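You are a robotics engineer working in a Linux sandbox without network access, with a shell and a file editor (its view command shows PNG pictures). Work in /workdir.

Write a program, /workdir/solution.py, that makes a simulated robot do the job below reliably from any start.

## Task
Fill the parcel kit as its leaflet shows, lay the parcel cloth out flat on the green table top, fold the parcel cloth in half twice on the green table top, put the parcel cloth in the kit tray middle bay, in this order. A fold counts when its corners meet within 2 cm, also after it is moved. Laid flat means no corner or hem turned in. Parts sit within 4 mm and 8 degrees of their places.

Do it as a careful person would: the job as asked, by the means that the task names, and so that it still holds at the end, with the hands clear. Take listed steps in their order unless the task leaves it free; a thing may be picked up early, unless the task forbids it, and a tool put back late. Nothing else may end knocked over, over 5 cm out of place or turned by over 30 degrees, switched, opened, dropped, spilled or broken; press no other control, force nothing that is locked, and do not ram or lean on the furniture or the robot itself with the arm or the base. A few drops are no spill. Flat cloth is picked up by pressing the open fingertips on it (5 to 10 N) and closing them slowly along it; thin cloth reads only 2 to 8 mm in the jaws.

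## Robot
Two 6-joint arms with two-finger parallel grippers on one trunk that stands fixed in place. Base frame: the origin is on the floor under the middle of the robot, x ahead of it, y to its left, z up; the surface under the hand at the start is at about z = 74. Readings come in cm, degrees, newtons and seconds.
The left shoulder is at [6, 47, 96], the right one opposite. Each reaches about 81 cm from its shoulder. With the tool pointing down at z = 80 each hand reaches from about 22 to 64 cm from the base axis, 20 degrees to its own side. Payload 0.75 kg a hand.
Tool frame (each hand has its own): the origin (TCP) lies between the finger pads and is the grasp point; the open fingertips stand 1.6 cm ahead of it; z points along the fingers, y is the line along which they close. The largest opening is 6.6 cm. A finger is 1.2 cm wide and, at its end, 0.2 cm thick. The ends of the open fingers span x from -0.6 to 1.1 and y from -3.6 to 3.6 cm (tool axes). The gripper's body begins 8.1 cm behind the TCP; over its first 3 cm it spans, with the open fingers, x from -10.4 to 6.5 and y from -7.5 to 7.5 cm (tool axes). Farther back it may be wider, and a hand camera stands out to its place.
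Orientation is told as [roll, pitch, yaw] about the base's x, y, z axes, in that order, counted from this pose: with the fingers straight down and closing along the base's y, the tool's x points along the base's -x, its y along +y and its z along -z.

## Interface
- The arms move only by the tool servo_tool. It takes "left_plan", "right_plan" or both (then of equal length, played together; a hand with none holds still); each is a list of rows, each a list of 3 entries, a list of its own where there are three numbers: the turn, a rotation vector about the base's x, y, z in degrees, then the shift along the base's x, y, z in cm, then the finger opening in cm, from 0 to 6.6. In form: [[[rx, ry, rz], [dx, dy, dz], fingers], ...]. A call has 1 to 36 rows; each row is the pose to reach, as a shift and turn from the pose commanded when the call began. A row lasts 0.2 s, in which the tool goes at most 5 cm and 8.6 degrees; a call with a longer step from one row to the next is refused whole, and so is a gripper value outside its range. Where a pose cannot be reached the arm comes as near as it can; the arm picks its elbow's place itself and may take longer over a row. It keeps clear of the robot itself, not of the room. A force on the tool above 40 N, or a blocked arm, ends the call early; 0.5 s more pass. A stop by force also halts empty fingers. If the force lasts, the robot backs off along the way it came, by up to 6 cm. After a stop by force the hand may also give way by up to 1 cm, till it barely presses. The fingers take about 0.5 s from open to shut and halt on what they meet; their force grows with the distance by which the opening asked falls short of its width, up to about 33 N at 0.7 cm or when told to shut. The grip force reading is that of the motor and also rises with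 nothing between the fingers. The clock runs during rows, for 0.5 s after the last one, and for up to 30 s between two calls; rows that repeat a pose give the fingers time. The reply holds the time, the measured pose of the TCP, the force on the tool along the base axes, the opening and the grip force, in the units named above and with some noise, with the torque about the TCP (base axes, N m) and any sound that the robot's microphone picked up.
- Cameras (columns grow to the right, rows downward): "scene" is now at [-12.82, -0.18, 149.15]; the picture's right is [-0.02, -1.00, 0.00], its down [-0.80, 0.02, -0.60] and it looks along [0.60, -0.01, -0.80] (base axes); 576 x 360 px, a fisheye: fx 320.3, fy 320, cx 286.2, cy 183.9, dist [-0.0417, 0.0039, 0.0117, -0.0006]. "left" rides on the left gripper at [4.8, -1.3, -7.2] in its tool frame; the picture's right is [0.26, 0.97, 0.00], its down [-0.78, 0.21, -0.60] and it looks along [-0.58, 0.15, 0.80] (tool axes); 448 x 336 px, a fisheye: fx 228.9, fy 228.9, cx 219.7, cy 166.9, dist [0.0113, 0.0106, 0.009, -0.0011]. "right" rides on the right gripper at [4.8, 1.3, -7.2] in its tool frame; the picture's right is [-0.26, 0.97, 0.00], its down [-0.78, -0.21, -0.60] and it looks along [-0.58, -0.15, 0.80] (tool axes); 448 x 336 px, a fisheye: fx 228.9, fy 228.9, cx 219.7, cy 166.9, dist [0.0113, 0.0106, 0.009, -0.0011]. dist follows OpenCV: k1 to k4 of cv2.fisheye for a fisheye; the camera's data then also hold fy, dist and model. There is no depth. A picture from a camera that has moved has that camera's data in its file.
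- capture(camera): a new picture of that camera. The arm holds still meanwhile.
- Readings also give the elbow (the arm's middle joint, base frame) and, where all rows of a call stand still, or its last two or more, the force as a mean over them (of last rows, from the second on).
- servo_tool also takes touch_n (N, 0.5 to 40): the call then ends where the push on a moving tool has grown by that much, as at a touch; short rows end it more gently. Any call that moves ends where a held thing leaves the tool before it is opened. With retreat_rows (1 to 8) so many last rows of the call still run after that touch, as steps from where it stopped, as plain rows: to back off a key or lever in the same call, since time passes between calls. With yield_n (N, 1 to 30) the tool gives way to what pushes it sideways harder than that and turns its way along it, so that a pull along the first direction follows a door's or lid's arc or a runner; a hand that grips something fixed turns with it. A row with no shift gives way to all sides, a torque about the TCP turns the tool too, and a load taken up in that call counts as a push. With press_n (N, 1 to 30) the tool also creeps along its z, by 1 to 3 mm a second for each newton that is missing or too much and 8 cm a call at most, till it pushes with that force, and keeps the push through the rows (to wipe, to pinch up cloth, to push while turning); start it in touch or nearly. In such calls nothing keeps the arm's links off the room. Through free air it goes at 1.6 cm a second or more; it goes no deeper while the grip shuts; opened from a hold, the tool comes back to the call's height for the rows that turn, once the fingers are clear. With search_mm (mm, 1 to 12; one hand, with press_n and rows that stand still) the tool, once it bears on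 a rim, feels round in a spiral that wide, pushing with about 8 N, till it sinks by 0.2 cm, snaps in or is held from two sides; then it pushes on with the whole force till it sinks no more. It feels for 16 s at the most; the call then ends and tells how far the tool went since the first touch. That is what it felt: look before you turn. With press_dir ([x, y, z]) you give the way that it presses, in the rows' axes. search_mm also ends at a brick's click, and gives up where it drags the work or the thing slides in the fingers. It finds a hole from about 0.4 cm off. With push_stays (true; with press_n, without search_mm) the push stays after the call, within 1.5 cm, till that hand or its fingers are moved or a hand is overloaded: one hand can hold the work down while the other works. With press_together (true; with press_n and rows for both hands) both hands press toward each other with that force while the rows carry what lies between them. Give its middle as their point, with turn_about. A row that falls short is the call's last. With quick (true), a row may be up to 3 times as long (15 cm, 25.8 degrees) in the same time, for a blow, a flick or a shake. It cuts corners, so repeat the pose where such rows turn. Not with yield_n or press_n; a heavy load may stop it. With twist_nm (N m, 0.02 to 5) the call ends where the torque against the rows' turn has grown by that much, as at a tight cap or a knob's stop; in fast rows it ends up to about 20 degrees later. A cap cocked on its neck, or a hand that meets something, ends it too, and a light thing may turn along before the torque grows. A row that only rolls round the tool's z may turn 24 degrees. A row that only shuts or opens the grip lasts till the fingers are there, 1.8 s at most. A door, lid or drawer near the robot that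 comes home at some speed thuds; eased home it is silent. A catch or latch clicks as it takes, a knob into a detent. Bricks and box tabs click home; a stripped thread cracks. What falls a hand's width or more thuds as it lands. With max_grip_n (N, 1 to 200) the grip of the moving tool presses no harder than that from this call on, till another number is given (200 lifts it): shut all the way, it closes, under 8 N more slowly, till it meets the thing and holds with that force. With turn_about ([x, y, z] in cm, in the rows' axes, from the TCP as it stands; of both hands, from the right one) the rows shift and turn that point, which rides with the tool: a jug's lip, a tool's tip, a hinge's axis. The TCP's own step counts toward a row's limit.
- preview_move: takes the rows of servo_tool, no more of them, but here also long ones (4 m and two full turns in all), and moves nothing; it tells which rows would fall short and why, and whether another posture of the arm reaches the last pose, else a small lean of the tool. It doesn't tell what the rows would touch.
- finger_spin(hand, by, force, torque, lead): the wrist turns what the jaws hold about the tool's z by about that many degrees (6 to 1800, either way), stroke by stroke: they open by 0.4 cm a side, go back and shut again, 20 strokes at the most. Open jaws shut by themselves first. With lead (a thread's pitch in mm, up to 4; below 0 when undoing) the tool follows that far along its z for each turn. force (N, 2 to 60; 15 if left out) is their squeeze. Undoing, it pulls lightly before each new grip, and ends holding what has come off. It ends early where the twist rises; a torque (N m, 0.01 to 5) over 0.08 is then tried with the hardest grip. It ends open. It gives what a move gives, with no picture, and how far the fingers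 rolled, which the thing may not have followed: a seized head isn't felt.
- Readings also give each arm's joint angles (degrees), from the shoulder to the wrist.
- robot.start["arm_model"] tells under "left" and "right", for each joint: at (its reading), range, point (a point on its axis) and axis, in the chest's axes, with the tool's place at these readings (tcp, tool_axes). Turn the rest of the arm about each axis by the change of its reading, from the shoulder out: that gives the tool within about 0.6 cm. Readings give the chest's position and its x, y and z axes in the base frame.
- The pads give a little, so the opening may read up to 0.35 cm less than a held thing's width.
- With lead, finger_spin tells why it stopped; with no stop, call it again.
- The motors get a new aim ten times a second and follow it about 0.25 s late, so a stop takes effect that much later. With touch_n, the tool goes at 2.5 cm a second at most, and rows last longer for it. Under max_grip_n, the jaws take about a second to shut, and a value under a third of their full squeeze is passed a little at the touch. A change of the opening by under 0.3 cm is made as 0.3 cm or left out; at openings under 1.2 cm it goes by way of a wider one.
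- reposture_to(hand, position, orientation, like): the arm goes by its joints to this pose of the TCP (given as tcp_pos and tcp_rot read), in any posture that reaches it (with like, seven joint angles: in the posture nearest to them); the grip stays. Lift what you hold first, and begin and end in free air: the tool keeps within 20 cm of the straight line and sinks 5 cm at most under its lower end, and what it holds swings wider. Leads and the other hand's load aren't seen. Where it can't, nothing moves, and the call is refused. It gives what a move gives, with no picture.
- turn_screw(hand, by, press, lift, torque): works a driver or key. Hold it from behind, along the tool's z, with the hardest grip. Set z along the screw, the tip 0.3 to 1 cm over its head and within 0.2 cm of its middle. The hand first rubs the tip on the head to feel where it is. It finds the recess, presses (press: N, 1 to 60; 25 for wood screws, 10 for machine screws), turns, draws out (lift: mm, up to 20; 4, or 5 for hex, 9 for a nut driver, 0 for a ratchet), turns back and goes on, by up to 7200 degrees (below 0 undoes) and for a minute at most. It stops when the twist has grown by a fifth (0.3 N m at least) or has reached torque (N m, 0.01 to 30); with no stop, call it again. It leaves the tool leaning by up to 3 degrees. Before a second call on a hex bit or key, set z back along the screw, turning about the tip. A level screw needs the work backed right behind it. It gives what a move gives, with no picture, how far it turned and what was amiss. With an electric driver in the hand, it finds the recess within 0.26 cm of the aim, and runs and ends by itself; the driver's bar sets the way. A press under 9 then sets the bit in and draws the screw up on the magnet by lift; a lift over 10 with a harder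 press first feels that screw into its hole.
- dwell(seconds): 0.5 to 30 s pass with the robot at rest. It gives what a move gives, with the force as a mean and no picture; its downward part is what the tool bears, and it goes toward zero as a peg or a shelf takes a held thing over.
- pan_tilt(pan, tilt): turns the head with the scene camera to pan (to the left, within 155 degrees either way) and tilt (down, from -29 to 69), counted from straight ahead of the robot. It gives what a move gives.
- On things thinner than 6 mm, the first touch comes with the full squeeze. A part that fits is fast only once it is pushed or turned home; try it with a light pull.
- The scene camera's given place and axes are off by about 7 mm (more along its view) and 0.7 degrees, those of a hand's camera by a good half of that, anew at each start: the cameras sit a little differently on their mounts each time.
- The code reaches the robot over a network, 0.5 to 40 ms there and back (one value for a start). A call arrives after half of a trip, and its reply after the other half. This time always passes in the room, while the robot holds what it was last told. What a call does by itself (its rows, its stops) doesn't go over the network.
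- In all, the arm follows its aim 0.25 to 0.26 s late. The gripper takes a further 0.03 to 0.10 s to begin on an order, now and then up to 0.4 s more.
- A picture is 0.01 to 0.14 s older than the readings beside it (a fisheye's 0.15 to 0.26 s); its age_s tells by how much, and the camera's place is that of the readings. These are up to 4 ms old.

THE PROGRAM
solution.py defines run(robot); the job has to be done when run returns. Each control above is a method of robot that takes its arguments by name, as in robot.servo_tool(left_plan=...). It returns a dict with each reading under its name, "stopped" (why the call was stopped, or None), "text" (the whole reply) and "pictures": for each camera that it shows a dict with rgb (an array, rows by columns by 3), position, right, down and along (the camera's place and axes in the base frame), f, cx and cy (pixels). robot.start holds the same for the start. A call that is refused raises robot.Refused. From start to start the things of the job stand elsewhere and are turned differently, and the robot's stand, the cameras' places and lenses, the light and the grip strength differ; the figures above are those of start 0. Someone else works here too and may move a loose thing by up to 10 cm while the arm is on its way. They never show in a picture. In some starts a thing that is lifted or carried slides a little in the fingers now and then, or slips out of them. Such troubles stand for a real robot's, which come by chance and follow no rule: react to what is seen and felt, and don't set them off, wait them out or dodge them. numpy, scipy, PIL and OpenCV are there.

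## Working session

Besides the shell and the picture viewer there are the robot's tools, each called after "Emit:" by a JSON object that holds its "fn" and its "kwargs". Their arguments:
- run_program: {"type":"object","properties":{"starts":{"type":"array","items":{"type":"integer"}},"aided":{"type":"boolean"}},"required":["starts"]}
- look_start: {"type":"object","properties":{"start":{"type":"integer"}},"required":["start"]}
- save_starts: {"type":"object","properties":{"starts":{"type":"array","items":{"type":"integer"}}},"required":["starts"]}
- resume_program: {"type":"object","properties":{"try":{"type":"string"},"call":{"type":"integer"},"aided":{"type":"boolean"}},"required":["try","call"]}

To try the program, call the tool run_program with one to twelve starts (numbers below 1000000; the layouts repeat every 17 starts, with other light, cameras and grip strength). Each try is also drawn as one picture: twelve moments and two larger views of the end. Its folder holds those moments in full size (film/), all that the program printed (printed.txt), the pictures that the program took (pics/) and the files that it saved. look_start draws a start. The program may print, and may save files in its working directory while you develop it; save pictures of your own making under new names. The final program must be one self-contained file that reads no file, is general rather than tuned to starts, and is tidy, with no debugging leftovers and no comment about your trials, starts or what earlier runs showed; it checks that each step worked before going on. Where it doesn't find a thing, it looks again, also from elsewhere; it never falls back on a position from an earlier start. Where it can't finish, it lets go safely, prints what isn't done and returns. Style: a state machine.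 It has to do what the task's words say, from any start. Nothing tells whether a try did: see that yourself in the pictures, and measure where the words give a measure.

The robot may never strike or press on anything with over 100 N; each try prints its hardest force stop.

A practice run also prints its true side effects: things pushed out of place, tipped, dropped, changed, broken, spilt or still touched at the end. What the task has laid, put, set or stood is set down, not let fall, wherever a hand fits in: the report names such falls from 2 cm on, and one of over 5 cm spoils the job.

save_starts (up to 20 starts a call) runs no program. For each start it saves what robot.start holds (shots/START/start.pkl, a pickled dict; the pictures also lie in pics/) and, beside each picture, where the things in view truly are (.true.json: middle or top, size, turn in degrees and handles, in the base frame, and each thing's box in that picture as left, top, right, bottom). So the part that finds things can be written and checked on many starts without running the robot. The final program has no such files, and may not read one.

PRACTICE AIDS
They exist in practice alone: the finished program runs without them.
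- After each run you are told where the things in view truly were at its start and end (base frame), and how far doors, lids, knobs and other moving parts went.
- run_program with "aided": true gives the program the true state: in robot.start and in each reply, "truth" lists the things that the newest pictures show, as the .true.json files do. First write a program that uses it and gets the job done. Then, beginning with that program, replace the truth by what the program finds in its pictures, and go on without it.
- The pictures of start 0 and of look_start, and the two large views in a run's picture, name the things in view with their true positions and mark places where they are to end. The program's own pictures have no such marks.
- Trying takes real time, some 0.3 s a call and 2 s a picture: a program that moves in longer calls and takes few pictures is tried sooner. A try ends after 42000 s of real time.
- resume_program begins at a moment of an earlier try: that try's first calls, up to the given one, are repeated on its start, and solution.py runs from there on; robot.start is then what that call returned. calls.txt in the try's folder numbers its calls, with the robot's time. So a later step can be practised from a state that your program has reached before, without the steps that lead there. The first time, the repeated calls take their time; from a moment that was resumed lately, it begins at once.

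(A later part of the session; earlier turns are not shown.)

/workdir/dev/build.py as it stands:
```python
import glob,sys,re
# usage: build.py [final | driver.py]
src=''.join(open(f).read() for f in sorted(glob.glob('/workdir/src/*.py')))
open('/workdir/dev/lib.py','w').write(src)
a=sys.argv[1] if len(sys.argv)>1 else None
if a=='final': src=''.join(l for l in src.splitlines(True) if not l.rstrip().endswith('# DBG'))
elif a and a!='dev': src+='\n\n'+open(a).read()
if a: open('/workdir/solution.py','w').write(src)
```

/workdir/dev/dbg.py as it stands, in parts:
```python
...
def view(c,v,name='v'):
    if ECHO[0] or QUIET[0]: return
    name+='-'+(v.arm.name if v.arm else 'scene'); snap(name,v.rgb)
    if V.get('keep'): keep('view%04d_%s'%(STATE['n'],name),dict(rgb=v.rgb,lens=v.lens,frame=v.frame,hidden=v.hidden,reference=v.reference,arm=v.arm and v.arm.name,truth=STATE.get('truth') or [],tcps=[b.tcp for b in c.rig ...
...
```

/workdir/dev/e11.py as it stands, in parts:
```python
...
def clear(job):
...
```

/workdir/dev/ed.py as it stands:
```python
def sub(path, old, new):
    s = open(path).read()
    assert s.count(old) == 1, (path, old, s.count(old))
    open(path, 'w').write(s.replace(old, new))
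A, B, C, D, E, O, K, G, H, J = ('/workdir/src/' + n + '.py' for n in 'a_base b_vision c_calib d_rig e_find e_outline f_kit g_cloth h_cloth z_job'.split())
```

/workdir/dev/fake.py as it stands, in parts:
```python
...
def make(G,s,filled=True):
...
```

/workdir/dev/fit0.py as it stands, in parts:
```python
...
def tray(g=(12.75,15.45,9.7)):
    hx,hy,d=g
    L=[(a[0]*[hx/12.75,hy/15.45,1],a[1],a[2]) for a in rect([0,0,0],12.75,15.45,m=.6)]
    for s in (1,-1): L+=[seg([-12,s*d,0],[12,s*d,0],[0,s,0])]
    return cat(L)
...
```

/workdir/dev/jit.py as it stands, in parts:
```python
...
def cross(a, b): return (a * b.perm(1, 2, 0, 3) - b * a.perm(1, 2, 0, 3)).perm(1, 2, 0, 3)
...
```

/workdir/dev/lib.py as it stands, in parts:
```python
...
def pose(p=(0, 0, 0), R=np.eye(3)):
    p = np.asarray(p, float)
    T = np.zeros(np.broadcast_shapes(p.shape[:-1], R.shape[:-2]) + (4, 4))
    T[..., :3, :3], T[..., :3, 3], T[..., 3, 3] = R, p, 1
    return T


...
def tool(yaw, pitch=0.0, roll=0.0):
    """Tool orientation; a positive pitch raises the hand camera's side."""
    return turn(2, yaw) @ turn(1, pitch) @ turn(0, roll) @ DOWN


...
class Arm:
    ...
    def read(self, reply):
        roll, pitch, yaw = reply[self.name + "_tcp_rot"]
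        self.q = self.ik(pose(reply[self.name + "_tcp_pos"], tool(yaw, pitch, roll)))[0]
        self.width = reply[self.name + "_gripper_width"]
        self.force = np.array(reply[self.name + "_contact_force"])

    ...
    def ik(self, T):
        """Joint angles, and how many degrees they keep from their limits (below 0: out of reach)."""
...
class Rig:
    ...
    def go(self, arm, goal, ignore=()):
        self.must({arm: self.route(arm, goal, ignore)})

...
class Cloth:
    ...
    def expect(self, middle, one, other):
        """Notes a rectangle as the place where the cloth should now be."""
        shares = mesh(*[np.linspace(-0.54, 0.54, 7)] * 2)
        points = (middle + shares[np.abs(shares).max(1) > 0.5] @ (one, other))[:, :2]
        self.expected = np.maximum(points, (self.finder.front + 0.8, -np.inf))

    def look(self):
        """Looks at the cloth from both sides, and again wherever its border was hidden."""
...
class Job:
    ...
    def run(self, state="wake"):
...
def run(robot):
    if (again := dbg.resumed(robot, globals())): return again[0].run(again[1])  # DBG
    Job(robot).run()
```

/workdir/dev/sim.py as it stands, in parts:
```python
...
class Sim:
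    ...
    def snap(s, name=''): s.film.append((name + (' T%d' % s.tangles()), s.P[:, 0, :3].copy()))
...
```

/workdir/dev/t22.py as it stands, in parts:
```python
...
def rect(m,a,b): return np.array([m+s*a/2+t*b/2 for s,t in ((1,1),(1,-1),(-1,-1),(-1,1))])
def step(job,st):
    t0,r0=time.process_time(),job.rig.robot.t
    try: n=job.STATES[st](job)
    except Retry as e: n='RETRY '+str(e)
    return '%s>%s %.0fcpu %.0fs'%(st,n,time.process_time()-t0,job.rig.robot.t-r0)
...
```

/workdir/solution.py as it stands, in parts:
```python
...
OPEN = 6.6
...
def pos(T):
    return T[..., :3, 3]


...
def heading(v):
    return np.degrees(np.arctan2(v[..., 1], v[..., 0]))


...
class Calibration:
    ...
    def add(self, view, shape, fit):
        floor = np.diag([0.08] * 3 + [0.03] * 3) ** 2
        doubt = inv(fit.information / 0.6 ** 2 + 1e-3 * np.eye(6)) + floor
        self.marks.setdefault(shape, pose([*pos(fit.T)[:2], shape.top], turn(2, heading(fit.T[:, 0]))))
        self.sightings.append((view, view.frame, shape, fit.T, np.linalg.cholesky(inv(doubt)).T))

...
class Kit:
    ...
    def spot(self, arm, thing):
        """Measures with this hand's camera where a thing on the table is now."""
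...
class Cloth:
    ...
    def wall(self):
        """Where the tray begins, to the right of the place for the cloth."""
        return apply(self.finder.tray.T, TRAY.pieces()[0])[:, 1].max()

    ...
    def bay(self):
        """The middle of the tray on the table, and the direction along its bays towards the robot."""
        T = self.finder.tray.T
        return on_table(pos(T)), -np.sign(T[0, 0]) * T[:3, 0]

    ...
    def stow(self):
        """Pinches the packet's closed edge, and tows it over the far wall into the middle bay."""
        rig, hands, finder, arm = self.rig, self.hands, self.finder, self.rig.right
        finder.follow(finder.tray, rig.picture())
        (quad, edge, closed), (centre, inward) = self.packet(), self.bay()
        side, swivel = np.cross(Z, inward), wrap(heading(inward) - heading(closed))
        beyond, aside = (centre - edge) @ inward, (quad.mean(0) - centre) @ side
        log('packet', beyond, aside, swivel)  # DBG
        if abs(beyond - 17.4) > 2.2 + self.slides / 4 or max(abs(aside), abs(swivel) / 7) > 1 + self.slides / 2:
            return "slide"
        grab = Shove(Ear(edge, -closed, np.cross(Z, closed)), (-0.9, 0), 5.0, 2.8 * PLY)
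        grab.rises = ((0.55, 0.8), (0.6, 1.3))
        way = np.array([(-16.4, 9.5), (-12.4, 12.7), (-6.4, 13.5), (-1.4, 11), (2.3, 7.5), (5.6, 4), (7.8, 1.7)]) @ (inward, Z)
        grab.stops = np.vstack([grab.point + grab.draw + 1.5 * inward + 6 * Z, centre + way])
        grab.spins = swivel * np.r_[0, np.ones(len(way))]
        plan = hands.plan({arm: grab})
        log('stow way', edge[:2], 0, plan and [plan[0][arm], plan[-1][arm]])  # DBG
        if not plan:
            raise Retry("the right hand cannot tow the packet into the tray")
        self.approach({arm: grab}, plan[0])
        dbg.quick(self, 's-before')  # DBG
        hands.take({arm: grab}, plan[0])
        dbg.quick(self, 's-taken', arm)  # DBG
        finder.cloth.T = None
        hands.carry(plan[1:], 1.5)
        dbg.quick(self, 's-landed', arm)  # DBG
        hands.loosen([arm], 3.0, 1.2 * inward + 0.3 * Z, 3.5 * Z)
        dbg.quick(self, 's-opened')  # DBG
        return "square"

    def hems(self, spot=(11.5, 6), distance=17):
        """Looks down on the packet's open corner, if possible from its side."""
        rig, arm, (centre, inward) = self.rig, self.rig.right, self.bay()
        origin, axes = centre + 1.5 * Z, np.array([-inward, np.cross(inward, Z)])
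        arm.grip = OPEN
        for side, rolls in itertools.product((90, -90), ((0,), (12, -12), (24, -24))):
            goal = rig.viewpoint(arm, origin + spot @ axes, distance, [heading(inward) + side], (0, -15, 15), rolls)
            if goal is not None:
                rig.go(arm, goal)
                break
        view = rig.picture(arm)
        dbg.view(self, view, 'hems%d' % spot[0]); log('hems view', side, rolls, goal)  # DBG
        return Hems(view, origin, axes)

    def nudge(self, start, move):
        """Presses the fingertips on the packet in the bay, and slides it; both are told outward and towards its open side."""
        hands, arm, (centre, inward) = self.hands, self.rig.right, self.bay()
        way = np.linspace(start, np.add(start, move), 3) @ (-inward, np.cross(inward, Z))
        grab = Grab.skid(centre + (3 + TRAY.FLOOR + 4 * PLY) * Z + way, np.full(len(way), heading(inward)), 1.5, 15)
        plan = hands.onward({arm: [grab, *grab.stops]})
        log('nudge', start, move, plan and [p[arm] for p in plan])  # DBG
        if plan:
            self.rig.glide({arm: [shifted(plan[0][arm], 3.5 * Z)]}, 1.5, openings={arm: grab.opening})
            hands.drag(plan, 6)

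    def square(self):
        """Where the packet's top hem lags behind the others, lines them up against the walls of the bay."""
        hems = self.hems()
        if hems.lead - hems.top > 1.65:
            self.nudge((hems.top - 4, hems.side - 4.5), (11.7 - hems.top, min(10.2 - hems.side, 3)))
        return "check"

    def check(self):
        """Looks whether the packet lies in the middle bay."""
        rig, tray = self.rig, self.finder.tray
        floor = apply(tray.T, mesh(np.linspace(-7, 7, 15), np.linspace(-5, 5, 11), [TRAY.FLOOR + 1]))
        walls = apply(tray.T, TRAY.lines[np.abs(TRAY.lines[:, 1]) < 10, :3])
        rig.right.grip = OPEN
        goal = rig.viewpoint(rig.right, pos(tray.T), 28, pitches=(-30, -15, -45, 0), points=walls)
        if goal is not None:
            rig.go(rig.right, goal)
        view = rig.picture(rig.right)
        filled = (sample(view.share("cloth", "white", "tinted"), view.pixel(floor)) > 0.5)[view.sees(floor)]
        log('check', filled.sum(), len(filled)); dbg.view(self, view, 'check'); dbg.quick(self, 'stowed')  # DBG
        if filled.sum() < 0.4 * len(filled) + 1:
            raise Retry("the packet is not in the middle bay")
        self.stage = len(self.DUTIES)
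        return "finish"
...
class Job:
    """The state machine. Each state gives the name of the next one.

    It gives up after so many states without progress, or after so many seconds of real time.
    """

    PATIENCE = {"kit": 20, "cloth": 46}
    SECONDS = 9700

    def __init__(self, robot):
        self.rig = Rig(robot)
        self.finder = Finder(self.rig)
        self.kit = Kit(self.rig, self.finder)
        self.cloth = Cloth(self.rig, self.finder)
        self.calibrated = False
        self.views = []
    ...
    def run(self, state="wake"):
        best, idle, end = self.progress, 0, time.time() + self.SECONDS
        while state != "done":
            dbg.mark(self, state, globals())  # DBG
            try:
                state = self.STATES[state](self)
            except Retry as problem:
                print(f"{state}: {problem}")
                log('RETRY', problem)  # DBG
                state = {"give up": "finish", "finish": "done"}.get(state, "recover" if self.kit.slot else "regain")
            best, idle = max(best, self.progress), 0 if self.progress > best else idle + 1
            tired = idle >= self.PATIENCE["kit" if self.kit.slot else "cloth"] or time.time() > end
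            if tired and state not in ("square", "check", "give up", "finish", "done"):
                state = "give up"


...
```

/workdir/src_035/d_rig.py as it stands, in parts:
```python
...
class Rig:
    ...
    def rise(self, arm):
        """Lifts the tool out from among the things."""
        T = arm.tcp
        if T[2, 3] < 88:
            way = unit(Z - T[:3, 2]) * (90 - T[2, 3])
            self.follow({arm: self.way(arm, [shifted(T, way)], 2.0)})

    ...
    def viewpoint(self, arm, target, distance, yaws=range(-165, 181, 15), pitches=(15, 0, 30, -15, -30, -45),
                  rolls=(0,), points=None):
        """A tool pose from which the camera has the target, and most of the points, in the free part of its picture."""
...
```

```bash
cd /workdir/dev; cat > /tmp/e.py <<'EOF'
from ed import *
sub(H, '''    def hems(self, spot=(11.5, 6), distance=17):''', '''    def hems(self):''')
sub(H, '''origin + spot @ axes, distance, [heading(inward) + side]''', '''origin + (11.5, 6) @ axes, 17, [heading(inward) + side]''')
sub(H, '''dbg.view(self, view, 'hems%d' % spot[0]); log(''', '''dbg.view(self, view, 'hems'); log(''')
sub(H, '''    def nudge(self, start, move):
        """Presses the fingertips on the packet in the bay, and slides it; both are told outward and towards its open side."""
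        hands, arm, (centre, inward) = self.hands, self.rig.right, self.bay()
        way = np.linspace(start, np.add(start, move), 3) @ (-inward, np.cross(inward, Z))
''', '''    def nudge(self, hems, move):
        """Presses the fingertips on the packet's top layer, inside its open corner, and slides it towards the far wall."""
        hands, arm, (centre, inward) = self.hands, self.rig.right, self.bay()
        way = ((hems.top - 3.5, hems.side - 4.2) + np.linspace((0, 0), (move, 0), 3)) @ (-inward, np.cross(inward, Z))
''')
sub(H, '''log('nudge', start, move,''', '''log('nudge', hems.top, hems.side, move,''')
sub(H, '''        """Where the packet's top hem lags behind the others, lines them up against the walls of the bay."""
        hems = self.hems()
        if hems.lead - hems.top > 1.65:
            self.nudge((hems.top - 4, hems.side - 4.5), (11.7 - hems.top, min(10.2 - hems.side, 3)))
        return "check"
''', '''        """Lines the packet's hems up against the far wall of the bay, until the top one has nearly reached it too."""
        for _ in range(3):
            hems = self.hems()
            if hems.top > 11.05:
                break
            self.nudge(hems, 11.9 - hems.top)
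        return "check"
''')
sub(J, 'PATIENCE = {"kit": 20, "cloth": 46}', 'PATIENCE = {"kit": 20, "cloth": 80}')
sub(J, 'SECONDS = 9700', 'SECONDS = 39000')
EOF
PYTHONPATH=. python3 /tmp/e.py && python3 build.py final && python3 -m py_compile ../solution.py && grep -c "dbg\|DBG\|snap(\|log(" ../solution.py; grep -n "dbg\|DBG\|snap(\| log(" ../solution.py; cp ../solution.py ../final_036.py; cat t113.py | head -40
```

```text
6
# the new states on the stand-in
exec(open('/workdir/dev/t22.py').read().split('for s in eval')[0])
for s in eval(sys.argv[1]):
    job=fake.make(G,s); R=job.rig.robot; c=job.cloth; arm=job.rig.right; centre,inward=c.bay(); side=np.cross(inward,Z)
    print('==',s,centre[:2].round(1),'%.0f'%heading(inward))
    for flip in (90,-90):
        T=pose(centre+8.5*inward+11*Z,tool(heading(inward)+flip))
        if arm.ik(T)[1]<0: continue
        job.rig.go(arm,T); R.poly=rect(centre-0.5*inward,20.4*inward,15.6*side); L.clear(); t0=R.t
        try: n=(G['square'] if 'square' in G else Job.square)(job)
        except Retry as e: n=repr(e)
        print('  ',flip,n,'%.0fs'%(R.t-t0),[(a[1],a[2],tilts([a[3]]) if a[3] is not None else None) for a in L if a[0]=='hems view'],got('closed edge',lambda a:a[1]),[tilts([a[3]]) if a[3] is not None else None for a in L if a[0]=='stretch plan'],[tilts(a[3]) for a in L if a[0]=='nudge'],[a for a in L if a[0]=='no hems'],flush=True)
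    job.rig.park(*job.rig.arms)
    for folds,poly,closed in ((2,rect(on_table((29,-2)),20.6*Y,15.6*X),-Y),(1,rect(on_table((29,13)),41*Y,15.6*X),-Y),(2,rect(centre-27*inward,20.6*inward,15.6*side),inward)):
        R.poly=poly; c.expect(poly.mean(0),poly[1]-poly[0],poly[2]-poly[1]); c.folds=folds; c.closed=closed; c.look(); L.clear()
        print('  ',step(job,'unfold'),got('fetch',lambda a:(a[1],a[2][:2])),flush=True)
```

```bash
cd /workdir/runs; for r in $(ls | cut -c1-3 | sort -u | tail -22); do n=$(ls -d ${r}_* | wc -l); echo -n "$r n=$n: "; for d in ${r}_*; do grep -h "REAL MIN" $d/log.txt 2>/dev/null | tail -1 | sed 's/\[\([0-9]*\) *\([0-9]*\)\] REAL MIN \([0-9.]*\).*/\1c,\2s,\3m/' | tr '\n' ' '; done; echo; done; tail -2 034_start221/calls.txt; for d in 034_*; do echo $d $(tail -1 $d/calls.txt | cut -c1-60); done
```

```text
012 n=1: 
013 n=1: 
014 n=12: 369c,720s,48.20m 410c,813s,111.90m 466c,926s,95.22m 429c,904s,92.10m 502c,960s,119.03m 517c,996s,117.10m 470c,968s,88.53m 440c,814s,86.47m 344c,711s,53.07m 512c,1201s,100.20m 565c,1134s,120.98m 585c,1125s,117.36m 
015 n=12: 609c,1168s,111.11m 497c,936s,75.77m 474c,880s,71.83m 489c,930s,69.10m 548c,974s,71.40m 456c,871s,68.90m 515c,915s,83.70m 517c,914s,73.12m 477c,904s,77.77m 417c,800s,64.65m 541c,1386s,98.62m 522c,952s,86.70m 
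016 n=12: 692c,1330s,126.17m 576c,1089s,99.38m 545c,1022s,95.72m 308c,558s,89.73m 483c,902s,83.96m 615c,1137s,111.01m 517c,997s,93.44m 588c,1160s,105.89m 531c,968s,90.31m 543c,1017s,93.30m 203c,414s,33.18m 523c,979s,95.21m 
017 n=12: 233c,521s,57.86m 262c,552s,55.62m 262c,536s,60.42m 254c,526s,56.55m 237c,494s,57.80m 309c,606s,55.55m 253c,532s,54.91m 308c,582s,65.45m 224c,469s,47.62m 279c,579s,58.89m 252c,522s,55.14m 
018 n=1: 296c,574s,15.32m 
019 n=1: 304c,591s,16.98m 
020 n=1: 303c,603s,16.34m 
021 n=12: 681c,1438s,129.72m 472c,887s,72.46m 556c,1132s,105.36m 505c,1040s,97.65m 220c,465s,125.00m 626c,1262s,122.83m 578c,1162s,105.32m 593c,1186s,120.31m 532c,1130s,105.27m 649c,1332s,124.41m 577c,1188s,111.12m 680c,1328s,123.48m 
022 n=12: 377c,796s,97.65m 372c,818s,84.85m 257c,610s,61.30m 304c,671s,66.44m 240c,570s,63.95m 237c,546s,51.76m 372c,779s,90.71m 282c,623s,60.76m 280c,590s,55.14m 285c,590s,56.26m 339c,769s,86.87m 264c,638s,61.82m 
023 n=1: 
024 n=1: 
025 n=12: 660c,1310s,93.52m 474c,931s,65.67m 527c,1059s,67.04m 521c,1019s,67.87m 461c,917s,56.64m 199c,415s,20.67m 464c,902s,66.84m 542c,1038s,69.33m 507c,998s,64.39m 500c,990s,68.66m 667c,1289s,97.07m 447c,878s,58.67m 
026 n=12: 527c,1071s,93.62m 564c,1092s,95.60m 440c,823s,50.74m 531c,1065s,91.76m 484c,970s,88.58m 499c,951s,87.24m 542c,1075s,94.62m 186c,404s,22.56m 490c,967s,76.12m 539c,1068s,100.73m 457c,912s,77.96m 499c,975s,82.47m 
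029 n=12: 515c,1024s,88.21m 592c,1125s,92.54m 547c,1111s,97.59m 544c,1061s,82.59m 631c,1184s,103.11m 555c,1192s,85.01m 623c,1167s,93.33m 498c,1019s,70.19m 573c,1188s,83.60m 487c,967s,86.82m 473c,933s,72.70m 313c,607s,33.40m 
030 n=12: 272c,526s,30.18m 250c,479s,26.59m 238c,468s,26.66m 242c,544s,25.22m 240c,453s,26.03m 252c,490s,27.72m 209c,401s,24.05m 238c,454s,25.81m 239c,456s,27.55m 248c,456s,27.62m 237c,456s,26.35m 228c,442s,26.48m 
031 n=12: 604c,1208s,90.39m 516c,1042s,87.84m 492c,953s,77.72m 524c,1040s,84.60m 551c,1040s,82.74m 723c,1437s,105.60m 500c,984s,81.45m 517c,1015s,83.81m 651c,1301s,104.06m 699c,1421s,101.64m 608c,1276s,93.75m 511c,987s,87.24m 
032 n=6: 579c,1129s,84.56m 564c,1113s,77.38m 522c,1019s,80.92m 521c,1040s,71.02m 572c,1121s,77.20m 542c,1067s,78.22m 
033 n=12: 500c,972s,92.95m 449c,888s,94.77m 417c,850s,98.92m 455c,929s,99.45m 443c,839s,87.41m 409c,836s,89.62m 423c,843s,85.63m 440c,870s,86.10m 434c,860s,84.98m 466c,927s,96.84m 427c,872s,94.44m 417c,841s,94.32m 
034 n=12: 
035 n=12: 452c,889s,66.15m 563c,1129s,80.12m 510c,1001s,83.67m 589c,1179s,94.00m 523c,1020s,85.69m 611c,1202s,94.42m 540c,1122s,76.60m 584c,1126s,88.72m 579c,1154s,80.92m 515c,1028s,90.69m 566c,1083s,90.13m 551c,1092s,88.43m 
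841 1669.3 s capture
842 1675.2 s servo_tool
034_start221 842 1675.2 s servo_tool
034_start222 687 1377.0 s servo_tool
034_start223 474 945.9 s servo_tool
034_start224 535 1075.7 s servo_tool
034_start225 459 931.6 s servo_tool
034_start226 507 975.0 s servo_tool
034_start227 497 1019.0 s servo_tool
034_start228 550 1074.4 s servo_tool
034_start229 584 1134.2 s servo_tool
034_start230 636 1312.0 s servo_tool
034_start231 638 1339.2 s servo_tool
034_start232 660 1344.8 s servo_tool
```

```bash
cd /workdir/dev; python3 build.py >/dev/null; (timeout 200 python3 t94.py 0 2>&1 | tail -8 | cut -c1-250) & (timeout 200 python3 t113.py "[0]" 2>&1 | tail -8 | cut -c1-400); wait; python3 undef.py; grep -n "dbg\|DBG\|snap(\|log(" ../solution.py | cut -c1-110
```

```text
== 0 [ 34. -33.] -180
   90 check 37s [] () [] [] []
   -90 check 42s [] () [] [] []
   unfold>inspect 2cpu 27s ()
   unfold>inspect 1cpu 28s ()
   unfold>inspect 1cpu 31s ()
   inspect>fold 2cpu 7s fold>inspect 1cpu 28s
   inspect>fold over 1cpu 3s fold over>inspect 3cpu 67s
   inspect>stow 1cpu 3s stow>slide 0cpu 0s
slide>inspect 1cpu 26s
   inspect>stow 1cpu 8s stow>square 1cpu 34s
square>RETRY the packet's hems are not in the bay 0cpu 7s check>RETRY the packet is not in the middle bay 0cpu 4s
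Not done: its first fold is not made; its second fold is not made; it is not in the middle bay
ended
unused local share balls 218
unused local masses weight 246
unused local total share 373
unused local x box_edges 484
unused local half_x box_edges 484
unused local half_y box_edges 484
unused local sense box_edges 484
unused local trim box_edges 484
unused local eye edges 523
unused local width respond 574
unused local view respond 615
unused local T respond 615
unused local corners __init__ 684
unused local T respond 743
unused local width respond 743
unused local up score 752
unused local slant score 752
unused local rim score 752
unused local r score 752
unused local middle score 752
unused local s score 752
unused local poses rate 788
unused local materials search 792
unused local shape __init__ 825
unused local cameras misses 934
undefined self top 972
unused local step way 1069
unused local step glide 1075
unused local rows go_all 1195
unused local turns find_block 1355
unused local thing vacant 1441
unused local views candidates 1447
unused local outside candidates 1447
unused local middle_bay candidates 1447
unused local spin refine 1454
unused local depth refine 1454
unused local arcs __init__ 1571
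unused local shape __init__ 1834
unused local block __init__ 1834
unused local share shutting 2368
unused local width vary 2376
unused local arm pinches 2477
unused local grab pinches 2477
unused local radii together 2495
unused local away staging 2540
unused local middle hover 2548
unused local T push 2564
unused local ways stroke 2576
unused local rows stroke 2576
unused local T stroke 2576
unused local side level 2584
unused local before drag 2597
unused local height lift 2605
unused local widths take 2610
unused local grabs undo 2650
unused local up lay 2655
unused local way_out loosen 2661
unused local middle look 2749
unused local distance look 2749
unused local along wipe 2937
unused local way put_down 3112
unused local views fold_over 3181
unused local stops onto_tail 3210
unused local shift onto_tail 3210
once only []
never read set()
self.x unknown set()
370:        L = np.log(cv2.GaussianBlur(self.rgb.astype(np.float32), (0, 0), 0.7) + 4)
579:        colours = np.log(sample(view.rgb, view.pixel(inner)) + 8.0)
583:        miss = np.log((profile(-3) + profile(-4) + profile(-5)) / 3 + 8) - top
1635:                       + 2 * np.maximum(chords - hem - 1.5, 0) - 0.8 * np.log(scores[indices] + 0.03)
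1729:        light = cv2.GaussianBlur(sample(np.log(view.rgb.sum(-1, dtype=np.float32) + 12), pixels), (0, 0),
3008:                    options.append((sum(ease[key] for key in corners.items()) / 6 - np.log(value), corner
```

```bash
cd /workdir; tail -32 runs/022_*/solution.py | head -45 | cut -c1-200; ls -la --time-style=full-iso runs/034_start225/pics | sed -n '4,6p;$p'; ls -la --time-style=full-iso runs/034_start225 runs/035_start242 | cut -c30-; cat runs/034_start225/printed.txt | tail
```

```text
-rw-r--r-- 1 agent agent    268 1970-01-01 00:00:00.000000000 +0000 000_left.json
-rw-r--r-- 1 agent agent 182612 1970-01-01 00:00:00.000000000 +0000 000_left.png
-rw-r--r-- 1 agent agent    273 1970-01-01 00:00:00.000000000 +0000 000_right.json
-rw-r--r-- 1 agent agent 204331 1970-01-01 00:00:00.000000000 +0000 503_right.png


 4096 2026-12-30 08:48:30.509275342 +0000 .
12288 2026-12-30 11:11:17.384890613 +0000 ..
10022 1970-01-01 00:00:00.000000000 +0000 calls.txt
 4096 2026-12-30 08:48:30.437275345 +0000 film
95004 1970-01-01 00:00:00.000000000 +0000 film.png
12288 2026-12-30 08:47:26.187977706 +0000 pics
  237 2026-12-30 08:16:51.073360643 +0000 printed.txt
75759 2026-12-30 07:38:03.445499282 +0000 solution.py



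 4096 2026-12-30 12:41:37.528647200 +0000 .
12288 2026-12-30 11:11:17.384890613 +0000 ..
11296 1970-01-01 00:00:00.000000000 +0000 calls.txt
 4096 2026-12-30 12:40:48.752649391 +0000 dbg
 4096 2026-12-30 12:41:37.452647204 +0000 film
70670 1970-01-01 00:00:00.000000000 +0000 film.png
 4096 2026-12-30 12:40:48.759897161 +0000 keep
49870 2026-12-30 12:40:54.999463815 +0000 log.txt
12288 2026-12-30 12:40:48.667733217 +0000 pics
  237 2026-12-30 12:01:13.764756049 +0000 printed.txt
93814 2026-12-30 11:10:12.008013114 +0000 solution.py
61629 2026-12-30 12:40:54.992649110 +0000 trace.txt
the cloth is not flat yet: a side is 16.2 cm off its length
the cloth is not flat yet: a side is 4.3 cm off its length
the cloth is not flat yet: a side is 5.7 cm off its length
the cloth is not flat yet: a side is 1.3 cm off its lengthtail: option used in invalid context -- 3
```

```bash
cd /workdir; diff final_034.py solution.py; sed -n 968,974p dev/lib.py
```

```text
1574c1574
<         total, weights = 0, 1e-6
---
>         self.views, total, weights = views, 0, 1e-6
1690a1691,1699
>     def wrinkles(self):
>         """The share of the cloth's top that shows narrow shadows to the hands' cameras."""
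>         inner, dark = self.depths() > 1.6, []
>         for view in self.views:
>             light, seen = self.chart.draw(view, view.logs()[..., 2], TABLE + 0.6)
>             clear = inner & (cv2.erode(np.uint8(seen), np.ones((5, 5))) > 0) & (view.arm is not None)
>             dark += list(cv2.morphologyEx(light, cv2.MORPH_BLACKHAT, np.ones((7, 7)))[clear] > 0.08)
>         return sum(dark) / (len(dark) + 1000)
> 
1703a1713,1737
> class Hems:
>     """How far a packet in the bay reaches, seen from close by: its top hem and the leading one along the first axis,
>     and its open side along the second.
>     """
> 
>     def __init__(self, view, origin, axes):
>         chart = Chart((4, 1), (13.2, 9.8), 0.05)
>         points, (x, y) = origin + chart.xy @ axes, np.moveaxis(chart.xy, -1, 0)
>         pixels, seen = view.pixel(points), np.uint8(view.sees(points))
>         cloth = seen & (sample(view.share("cloth", "white", "tinted"), pixels) > 0.4)
>         cloth = cv2.morphologyEx(cloth, cv2.MORPH_OPEN, np.ones((5, 5))) > 0
>         if cloth.mean() < 0.1:
>             raise Retry("the packet's hems are not in the bay")
>         self.side = np.percentile((y * cloth).max(1)[cloth.any(1)], 60)
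>         columns = np.flatnonzero(abs(y[0] - self.side + 2.05) < 1.55)
>         self.lead = np.percentile((x * cloth).max(0)[columns], 80)
>         light = cv2.GaussianBlur(sample(np.log(view.rgb.sum(-1, dtype=np.float32) + 12), pixels), (0, 0), 1.2)
>         falls = (np.roll(light, 3, 0) - np.roll(light, -3, 0)) * cv2.erode(seen, np.ones((9, 9)), borderValue=0)
>         slants = np.int32(np.outer(np.linspace(-0.3, 0.3, 13), columns - columns[-1]).round())
>         rows = np.clip(np.arange(len(x))[:, None, None] + slants, 0, len(x) - 1)
>         steps = np.percentile(falls[rows, columns], 35, axis=-1).max(1) * (x[:, 0] > self.lead - 5)
>         first = (steps > 0.09).argmax()
>         self.top = min(x[first + steps[first:first + 10].argmax(), 0], self.lead) if first else self.lead
> 
> 
2663c2697,2702
<         self.outline = self.expected = self.tail = self.hem = self.pinched = self.closed = self.doubted = None
---
>         self.outline = self.expected = self.closed = self.doubted = None
>         self.begin()
> 
>     def begin(self):
>         """Forgets what has been done to the cloth."""
>         self.tail = self.hem = self.pinched = None
2775a2815,2816
>         if self.folds == 2 and self.outline.wrinkles() > 0.035:
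>             fault = "its top layer is crumpled"
2780,2781c2821,2823
<         self.folds = self.slides = self.stage = 0
<         self.slanted = False
---
>         if self.folds:
>             return "unfold"
>         self.stage, self.slanted = 0, False
3040a3083,3100
>         return self.haul(options)
> 
>     def unfold(self):
>         """Lifts a badly folded cloth by the tip of its top layer until it falls open, and lays it down to begin anew."""
>         outward, options = np.cross(self.closed, Z) - self.closed, []
>         corner = max(self.outline.corners(), key=lambda corner: corner.point @ outward)
>         way = on_table(((38, -3), (35, 5), (32, 13), (30, 18))) + np.outer((46, 25, 9, 1), Z)
>         for arm, inset in itertools.product(self.rig.arms, (2.0, 3.0)):
>             grab = Grab(corner.point + inset * turn(2, corner.inward)[:, 0], corner.inward + 90, 2.6, slack=45)
>             grab.stops = np.vstack([grab.point + np.outer((6, 32), Z), way])
>             grab.spins = np.zeros(len(grab.stops))
>             options.append((self.hands.ease(arm, grab) + inset, arm, grab))
>         self.begin()
>         return self.haul(options)
> 
>     def haul(self, options):
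>         """Takes the cloth with one hand through the stops of a grab; the options are (cost, arm, grab)."""
>         hands = self.hands
3118c3178
<         self.folds = 1
---
>         self.folds, self.closed = 1, -Y
3141,3142c3201
<             self.folds = 0
<             return "spread"
---
>             return "unfold"
3230c3289
<         way = np.array([(-16.4, 9.5), (-12.4, 12.7), (-6.4, 13.5), (-1.4, 11), (2.3, 7.5), (5.4, 4), (7.3, 1.7)]) @ (inward, Z)
---
>         way = np.array([(-16.4, 9.5), (-12.4, 12.7), (-6.4, 13.5), (-1.4, 11), (2.3, 7.5), (5.6, 4), (7.8, 1.7)]) @ (inward, Z)
3243,3244c3302,3316
<     def square(self):
<         """Nudges the packet's hems against the bay's far wall."""
---
>     def hems(self):
>         """Looks down on the packet's open corner, if possible from its side."""
>         rig, arm, (centre, inward) = self.rig, self.rig.right, self.bay()
>         origin, axes = centre + 1.5 * Z, np.array([-inward, np.cross(inward, Z)])
>         arm.grip = OPEN
>         for side, rolls in itertools.product((90, -90), ((0,), (12, -12), (24, -24))):
>             goal = rig.viewpoint(arm, origin + (11.5, 6) @ axes, 17, [heading(inward) + side], (0, -15, 15), rolls)
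>             if goal is not None:
>                 rig.go(arm, goal)
>                 break
>         view = rig.picture(arm)
>         return Hems(view, origin, axes)
> 
>     def nudge(self, hems, move):
>         """Presses the fingertips on the packet's top layer, inside its open corner, and slides it towards the far wall."""
3246c3318
<         way = np.linspace((-4.6, 3), (-7.5, 3), 3) @ (inward, np.cross(inward, Z))
---
>         way = ((hems.top - 3.5, hems.side - 4.2) + np.linspace((0, 0), (move, 0), 3)) @ (-inward, np.cross(inward, Z))
3251a3324,3331
> 
>     def square(self):
>         """Lines the packet's hems up against the far wall of the bay, until the top one has nearly reached it too."""
>         for _ in range(3):
>             hems = self.hems()
>             if hems.top > 11.05:
>                 break
>             self.nudge(hems, 11.9 - hems.top)
3277,3278c3357,3358
<     PATIENCE = {"kit": 20, "cloth": 46}
<     SECONDS = 9700
---
>     PATIENCE = {"kit": 20, "cloth": 80}
>     SECONDS = 39000
3352a3433,3435
>     def unfold(self):
>         return self.cloth.unfold()
> 
3429,3430c3512,3513
<               "slant": slant, "fold": fold, "fold over": fold_over, "slide": slide, "stow": stow, "square": square,
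<               "check": check, "regain": regain, "give up": give_up, "finish": finish}
---
>               "slant": slant, "fold": fold, "fold over": fold_over, "unfold": unfold, "slide": slide, "stow": stow,
>               "square": square, "check": check, "regain": regain, "give up": give_up, "finish": finish}
    def distance(self, points):
        return self.shape.distance(apply(inv(self.T), points))

    @property
    def middle(self):
        return apply(self.T, self.shape.length / 2 * Z) if isinstance(self.shape, Part) else pos(self.T)
```

```bash
cd /workdir; sed -n '/    def rise/,/    def picture/p' src/d_rig.py | head -120; sed -n '/    def press/,/    def take/p' src/g_cloth.py; sed -n '/    def onward/,/    def staging/p' src/g_cloth.py; sed -n '/    def glide/,/    def fingers/p' src/d_rig.py | head -50
```

```text
    def rise(self, arm):
        """Lifts the tool out from among the things."""
        T = arm.tcp
        if T[2, 3] < 88:
            way = unit(Z - T[:3, 2]) * (90 - T[2, 3])
            self.follow({arm: self.way(arm, [shifted(T, way)], 2.0)})

    def park(self, *arms):
        self.go_all({arm: arm.park for arm in arms if norm(pos(arm.tcp) - pos(arm.park)) > 3})

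    # ------------------------------------------------------------ looking

    def picture(self, arm=None):
    def press(self, poses, force):
        """Presses the fingertips down at these poses; gives the poses at which they bear."""
        def push(poses):
            self.rig.must({arm: np.array([arm.pressing(arm.ik(T)[0], share * force) for share in (0, 0.4, 0.8, 1)])
                           for arm, T in poses.items()}, free=False, cloth=True)

        self.rig.glide({arm: [shifted(T, 0.3 * Z)] for arm, T in poses.items()}, 0.6, free=False, cloth=True)
        push(poses)
        gaps = {arm: arm.tcp[2, 3] - T[2, 3] for arm, T in poses.items()}
        others = {arm: shifted(poses[arm], (gap - 0.07 * (gap > 0)) * Z) for arm, gap in gaps.items() if not -0.2 < gap < 0.16}
        if others:
            push(others)
        log('pressed', [(pos(a.tcp) - pos(T), a.force, a.tcp[2, 1] * 57, a.tcp[2, 0] * 57) for a, T in poses.items()])  # DBG
        return poses | others

    def stroke(self, poses, ways, openings, force):
        """Presses the fingertips down and takes them along their ways, while they slowly go to these openings."""
        poses = self.press(poses, force)
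        rows = int(max(abs(openings[arm] - arm.width) for arm in poses) / 0.35) + 1
        paths = {arm: np.array([arm.pressing(arm.ik(ways[arm](T, share))[0], force)
                                for share in np.linspace(0, 1, rows + 1)[1:]]) for arm, T in poses.items()}
        self.rig.must(paths, free=False, openings=openings, cloth=True, max_grip_n=200)
        log('stroked', [(pos(a.tcp) - pos(ways[a](T, 1)), a.force, a.width) for a, T in poses.items()])  # DBG

    def level(self, shoves, poses):
        """Feels for the table with the outer fingers and for the cloth with the inner ones; gives the poses at which both bear."""
        felt = {arm: [] for arm in poses}
        for side in (1, -1):
            openings = {arm: side * arm.width for arm in poses}
            self.press({arm: shoves[arm].rocked(T, openings[arm], 0.09 * side, shoves[arm].fingertip(T, openings[arm]))
                        for arm, T in poses.items()}, 5)
            for arm, T in poses.items():
                felt[arm].append((shoves[arm].fingertip(arm.tcp, openings[arm]) - shoves[arm].fingertip(T, openings[arm]))[2])
        log('level', [(a.name, shoves[a].thickness, 'table', felt[a][0], 'rise', shoves[a].thickness + felt[a][1] - felt[a][0]) for a in poses])  # DBG
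        return {arm: shoves[arm].rocked(poses[arm], arm.width, np.clip(inner - outer, -0.25, 0.25) / arm.width,
                                        shoves[arm].fingertip(poses[arm], arm.width) + outer * Z)
                for arm, (outer, inner) in felt.items()}

    def drag(self, plan, force):
        """Presses the fingertips on the cloth at the plan's first poses, and slides it along through the others."""
        self.press(plan[0], force)
        for before, poses in zip(plan, plan[1:]):
            self.rig.glide({arm: [shifted(T, (arm.tcp - before[arm])[2, 3] * Z)] for arm, T in poses.items()},
                           1.8, force, free=False, cloth=True)
            log('dragged', [(pos(a.tcp) - pos(T), a.force, np.degrees(np.arccos(-T[2, 2]))) for a, T in poses.items()])  # DBG
        self.lift(plan[0], 7)

    def lift(self, arms, height):
        """Raises the fingertips to this height, whether or not the pleats stay in them."""
        self.rig.glide({arm: [shifted(arm.tcp, (TABLE + height - lowest_tip(arm.tcp)) * Z)] for arm in arms},
                       0.9, free=False, cloth=True)

    def take(self, grabs, poses):
    def onward(self, stops):
        """The poses that take the hands on through these stops; None if there are none."""
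        plan = [{arm: arm.tcp for arm in stops}]
        for own in zip(*stops.values()):
            choices = {arm: self.stances(arm, stop, upright_yaw(arm.tcp)) for arm, stop in zip(stops, own)}
            plan.append(self.together(choices, plan[-1])[1])
            if not plan[-1]:
                return None
        return plan[1:]

    # ------------------------------------------------------------ moving

    def staging(self, arm, T, away):
    def glide(self, stops, step=2.0, force=0, **options):
        """Moves the tools in step with each other, each straight through its list of poses, pressing down with any force."""
        stops = {arm: [arm.tcp, *poses] for arm, poses in stops.items()}
        legs = {arm: [(A, pos(B) - pos(A), rotvec(B[:3, :3] @ A[:3, :3].T)) for A, B in zip(poses, poses[1:])]
                for arm, poses in stops.items()}
        rows = np.max([[max(norm(shift) / step, norm(spin) / 6, 1e-3) for _, shift, spin in own]
                       for own in legs.values()], 0)
        ends = np.r_[0, np.cumsum(rows)]
        moments = np.interp(eased(ends[-1]) * ends[-1], ends, np.arange(len(ends)))
        paths = {}
        for arm, own in legs.items():
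            index = np.minimum(moments.astype(int), len(own) - 1)
            poses = [pose(pos(own[k][0]) + s * own[k][1], rot(s * own[k][2]) @ own[k][0][:3, :3])
                     for k, s in zip(index, moments - index)]
            paths[arm] = arm.ik(np.array(poses))[0]
            if np.abs(np.diff(np.vstack([arm.joints, paths[arm]]), axis=0)).max() > 40:
                raise Retry(f"the {arm.name} arm cannot go that way")
            if force:
                paths[arm] = np.array([arm.pressing(q, force) for q in paths[arm]])
        self.must(paths, **options)

    def settle(self, arm, T, point=(0, 0, 0), within=0.06):
        """Corrects the last bit, until this point of the tool is over its place at T."""
        for _ in range(4):
            miss = apply(arm.tcp, point) - apply(T, point)
            log('settle', miss) if VERBOSE else 0  # DBG
            if norm(miss * (1, 1, 0.3)) < within:
                return
            self.must({arm: arm.ik(T)[0][None]})

    def fingers(self, openings, force=200, step=OPEN):
```

```bash
cd /workdir/dev; sed -n '/    def go(/,/    def rise/p' ../src/d_rig.py | head -60; cat > /tmp/e.py <<'EOF'
from ed import *
sub(H, '''        """Lines the packet's hems up against the far wall of the bay, until the top one has nearly reached it too."""
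        for _ in range(3):
            hems = self.hems()
            if hems.top > 11.05:
                break
            self.nudge(hems, 11.9 - hems.top)
''', '''        """Lines the packet's hems up against the far wall of the bay, and adds a little if the top one still lags."""
        for longest in (7.0, 1.0):
            hems = self.hems()
            if hems.top > 11.05:
                break
            self.nudge(hems, min(11.9 - hems.top, longest))
''')
sub(H, '''        if abs(beyond - 17.4) > 2.2''', '''        if beyond < 0 and abs(aside) < 5:
            return "square"
        if abs(beyond - 17.4) > 2.2''')
sub(H, '''        rig.right.grip = OPEN
        goal = rig.viewpoint(rig.right, pos(tray.T), 28''', '''        rig.rise(rig.right)
        rig.right.grip = OPEN
        goal = rig.viewpoint(rig.right, pos(tray.T), 28''')
sub(J, '''                state = {"give up": "finish", "finish": "done"}.get(state, "recover" if self.kit.slot else "regain")''',
 '''                state = self.FALLBACKS.get(state, "recover" if self.kit.slot else "regain")''')
sub(J, '''"give up": give_up, "finish": finish}
''', '''"give up": give_up, "finish": finish}
    FALLBACKS = {"square": "check", "give up": "finish", "finish": "done"}
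''')
EOF
PYTHONPATH=. python3 /tmp/e.py && python3 build.py final && python3 -m py_compile ../solution.py && cp ../solution.py ../final_036.py; cat t94.py | head -30; sed -n 1,25p t22.py
```

```text
    def go(self, arm, goal, ignore=()):
        self.must({arm: self.route(arm, goal, ignore)})

    def go_all(self, goals):
        """Moves the arms to their goals, together where their ways keep apart."""
        if len(goals) == 2:
            try:
                paths = {arm: self.route(arm, goal) for arm, goal in goals.items()}
            except Retry:
                paths = None
            if paths:
                rows = np.arange(max(map(len, paths.values())))
                balls = [arm.balls(arm.fk(path[np.minimum(rows, len(path) - 1)]), OPEN) for arm, path in paths.items()]
                if apart(*balls).min() > 3:
                    return self.must(paths)
        for arm in sorted(goals, key=lambda a: -self.clearance(a, goals[a][None])[0]):
            self.go(arm, goals[arm])

    def rise(self, arm):
# every cloth state of the final build on the kinematic stand-in (needs no logs)
exec(open('/workdir/dev/t22.py').read().split('for s in eval')[0])
def cut(F,ds):
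    P=[]
    for k,d in enumerate(ds): P+=[F[k]+1.41*d*unit(F[k-1]-F[k]),F[k]+1.41*d*unit(F[k-3]-F[k])] if d else [F[k]]
    return np.array(P)
def both(job):
    a=step(job,'inspect'); n=a.split('>')[1].rsplit(' ',2)[0]; b=step(job,n); print('  ',a,b,flush=True); return b.split('>')[1].rsplit(' ',2)[0]
s=int(sys.argv[1]); job=fake.make(G,s); R=job.rig.robot; c=job.cloth; c.hands.stretch=lambda p:36.8
w=Thing(next(t.shape for t in job.finder.parts if t.shape.name=='wax stick'),pose((21,0,74.8),rot(90*X))); t0=R.t; job.kit.draw_clear(w); print('draw clear',pos(w.T),R.t-t0)
t=next(t for t in R.truth if t['name']=='parcel cloth'); R.poly=cv2.convexHull(np.float32(np.array(t['corners']+t['own_corners'])[:,:2]))[:,0]
both(job); F=rect(c.place,SHORT*X,LONG*Y); R.poly=cut(F,(2.2,0,0,0))
print(step(job,'inspect')); keep=R.poly; R.poly=keep+6*Y; print(step(job,'pull'),step(job,'regain')); R.poly=keep; print(step(job,'inspect')); R.poly=keep+6*Y; print(step(job,'pull'),c.diagonal); R.poly=keep
for k in range(0): both(job)
print(c.remedies, step(job,'spread'), step(job,'inspect'), step(job,'fetch'), step(job,'regain')); R.poly=F
while c.folds==0: both(job)
R.poly=rect(on_table(c.expected.mean(0)),15*X,42*Y); both(job)
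for k in range(3):
    m=c.expected; a=c.closed; R.poly=rect(on_table((m.min(0)+m.max(0))/2),21*a,15.6*np.cross(Z,a)); n=both(job)
    if n=='square': break
    print(step(job,n))
print(step(job,'square'),step(job,'check'))
Job.SECONDS=0; R.poly=F; c.folds=0; job.run('inspect'); print('ended')
# the cloth states on the kinematic stand-in with a drawn cloth
import sys,time,os; sys.path.insert(0,'/workdir/dev')
import fake,dbg
G={'__name__':'x'}; exec(compile(open('/workdir/solution.py').read(),'/workdir/solution.py','exec'),G); globals().update({k:v for k,v in G.items() if k[0]!='_'})
dbg.ECHO[0]=False; dbg.QUIET[0]=True; L=[]
G['log']=lambda *a: L.append(a)
def tilts(Ts): return [round(float(np.degrees(np.arccos(-T[2,2])))) for T in Ts or []]
def rect(m,a,b): return np.array([m+s*a/2+t*b/2 for s,t in ((1,1),(1,-1),(-1,-1),(-1,1))])
def step(job,st):
    t0,r0=time.process_time(),job.rig.robot.t
    try: n=job.STATES[st](job)
    except Retry as e: n='RETRY '+str(e)
    return '%s>%s %.0fcpu %.0fs'%(st,n,time.process_time()-t0,job.rig.robot.t-r0)
def got(k,f): 
    r=[f(a) for a in L if a[0]==k]; return dbg.fmt(r)
for s in eval(sys.argv[1]):
    job=fake.make(G,s); R=job.rig.robot; c=job.cloth; print('==',s,'front',job.finder.front,'board %.1f wall %.1f'%(c.board,c.wall),flush=True)
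    c.hands.stretch=lambda p:[37,25,41.5,18][s%4] if 'spans' in sys.argv else 36.8
    c.left_behind=lambda *a: False
    f=job.finder.front; least=f+(1.3 if f<20 else 2.5); near=np.clip(c.board-SHORT-4.4,least,max(23,least))
    if 'heap' in sys.argv:
        t=next(t for t in R.truth if t['name']=='parcel cloth'); P=np.array(t['corners']+t['own_corners'])[:,:2]; R.poly=cv2.convexHull(np.float32(P))[:,0]
        step(job,'inspect'); print(step(job,'spread'),got('lay',lambda a:(a[1:8],tilts(a[8])))); L.clear()
    Rz=turn(2,float(s%5-2)*1.5); R.poly=rect(on_table((near+SHORT/2,9.3)),Rz@X*SHORT,Rz@Y*LONG); c.expect(R.poly.mean(0),X*SHORT,Y*LONG); c.tail=X; c.pinched=R.poly; c.spans=[36]
    if 'again' in sys.argv:
```

```bash
cd /workdir/dev; cat > t114.py <<'EOF'
# the end of the job on the stand-in, final build
exec(open('/workdir/dev/t22.py').read().split('for s in eval')[0])
for s in eval(sys.argv[1]):
    job=fake.make(G,s); R=job.rig.robot; c=job.cloth; arm=job.rig.right; centre,inward=c.bay(); side=np.cross(inward,Z)
    moves=[]; nudge=c.nudge
    def spy(h,m):
        t0=R.t; nudge(h,m); moves.append((round(h.top,1),round(h.side,1),round(m,1),R.t>t0))
    c.nudge=spy
    out=[]
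    for flip in (90,-90):
        T=pose(centre+8.5*inward+11*Z,tool(heading(inward)+flip))
        if arm.ik(T)[1]<0: continue
        job.rig.go(arm,T); R.poly=rect(centre+(2 if flip>0 else 0)*inward,20.4*inward,15.6*side); moves.clear()
        out.append((step(job,'square'),list(moves),step(job,'check')))
    c.folds,c.closed=2,inward; c.expect(centre,20.4*inward,15.6*side); c.look(); out.append(step(job,'stow'))
    c.stage=3; job.run('square'); out.append(c.stage)
    print(s,out,flush=True)
EOF
(timeout 280 python3 t114.py "range(0,17,2)" 2>&1 | cut -c1-420) > /tmp/a.txt & (timeout 280 python3 t114.py "range(1,17,2)" 2>&1 | cut -c1-420) > /tmp/b.txt; wait; cat /tmp/a.txt /tmp/b.txt
```

```text
Traceback (most recent call last):
  File "/workdir/dev/t114.py", line 15, in <module>
    c.folds,c.closed=2,inward; c.expect(centre,20.4*inward,15.6*side); c.look(); out.append(step(job,'stow'))
                                                                       ~~~~~~^^
  File "/workdir/solution.py", line 2770, in look
    self.outline = self.seen(*views)
                   ~~~~~~~~~^^^^^^^^
  File "/workdir/solution.py", line 2741, in seen
    return Outline(views, self.finder.front, right=min(-48, self.finder.tray.T[1, 3] - 14))
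  File "/workdir/solution.py", line 1585, in __init__
    raise Retry("the cloth is not in view")
x.Retry: the cloth is not in view
Traceback (most recent call last):
  File "/workdir/dev/t114.py", line 15, in <module>
    c.folds,c.closed=2,inward; c.expect(centre,20.4*inward,15.6*side); c.look(); out.append(step(job,'stow'))
                                                                       ~~~~~~^^
  File "/workdir/solution.py", line 2770, in look
    self.outline = self.seen(*views)
                   ~~~~~~~~~^^^^^^^^
  File "/workdir/solution.py", line 2741, in seen
    return Outline(views, self.finder.front, right=min(-48, self.finder.tray.T[1, 3] - 14))
  File "/workdir/solution.py", line 1585, in __init__
    raise Retry("the cloth is not in view")
x.Retry: the cloth is not in view
```

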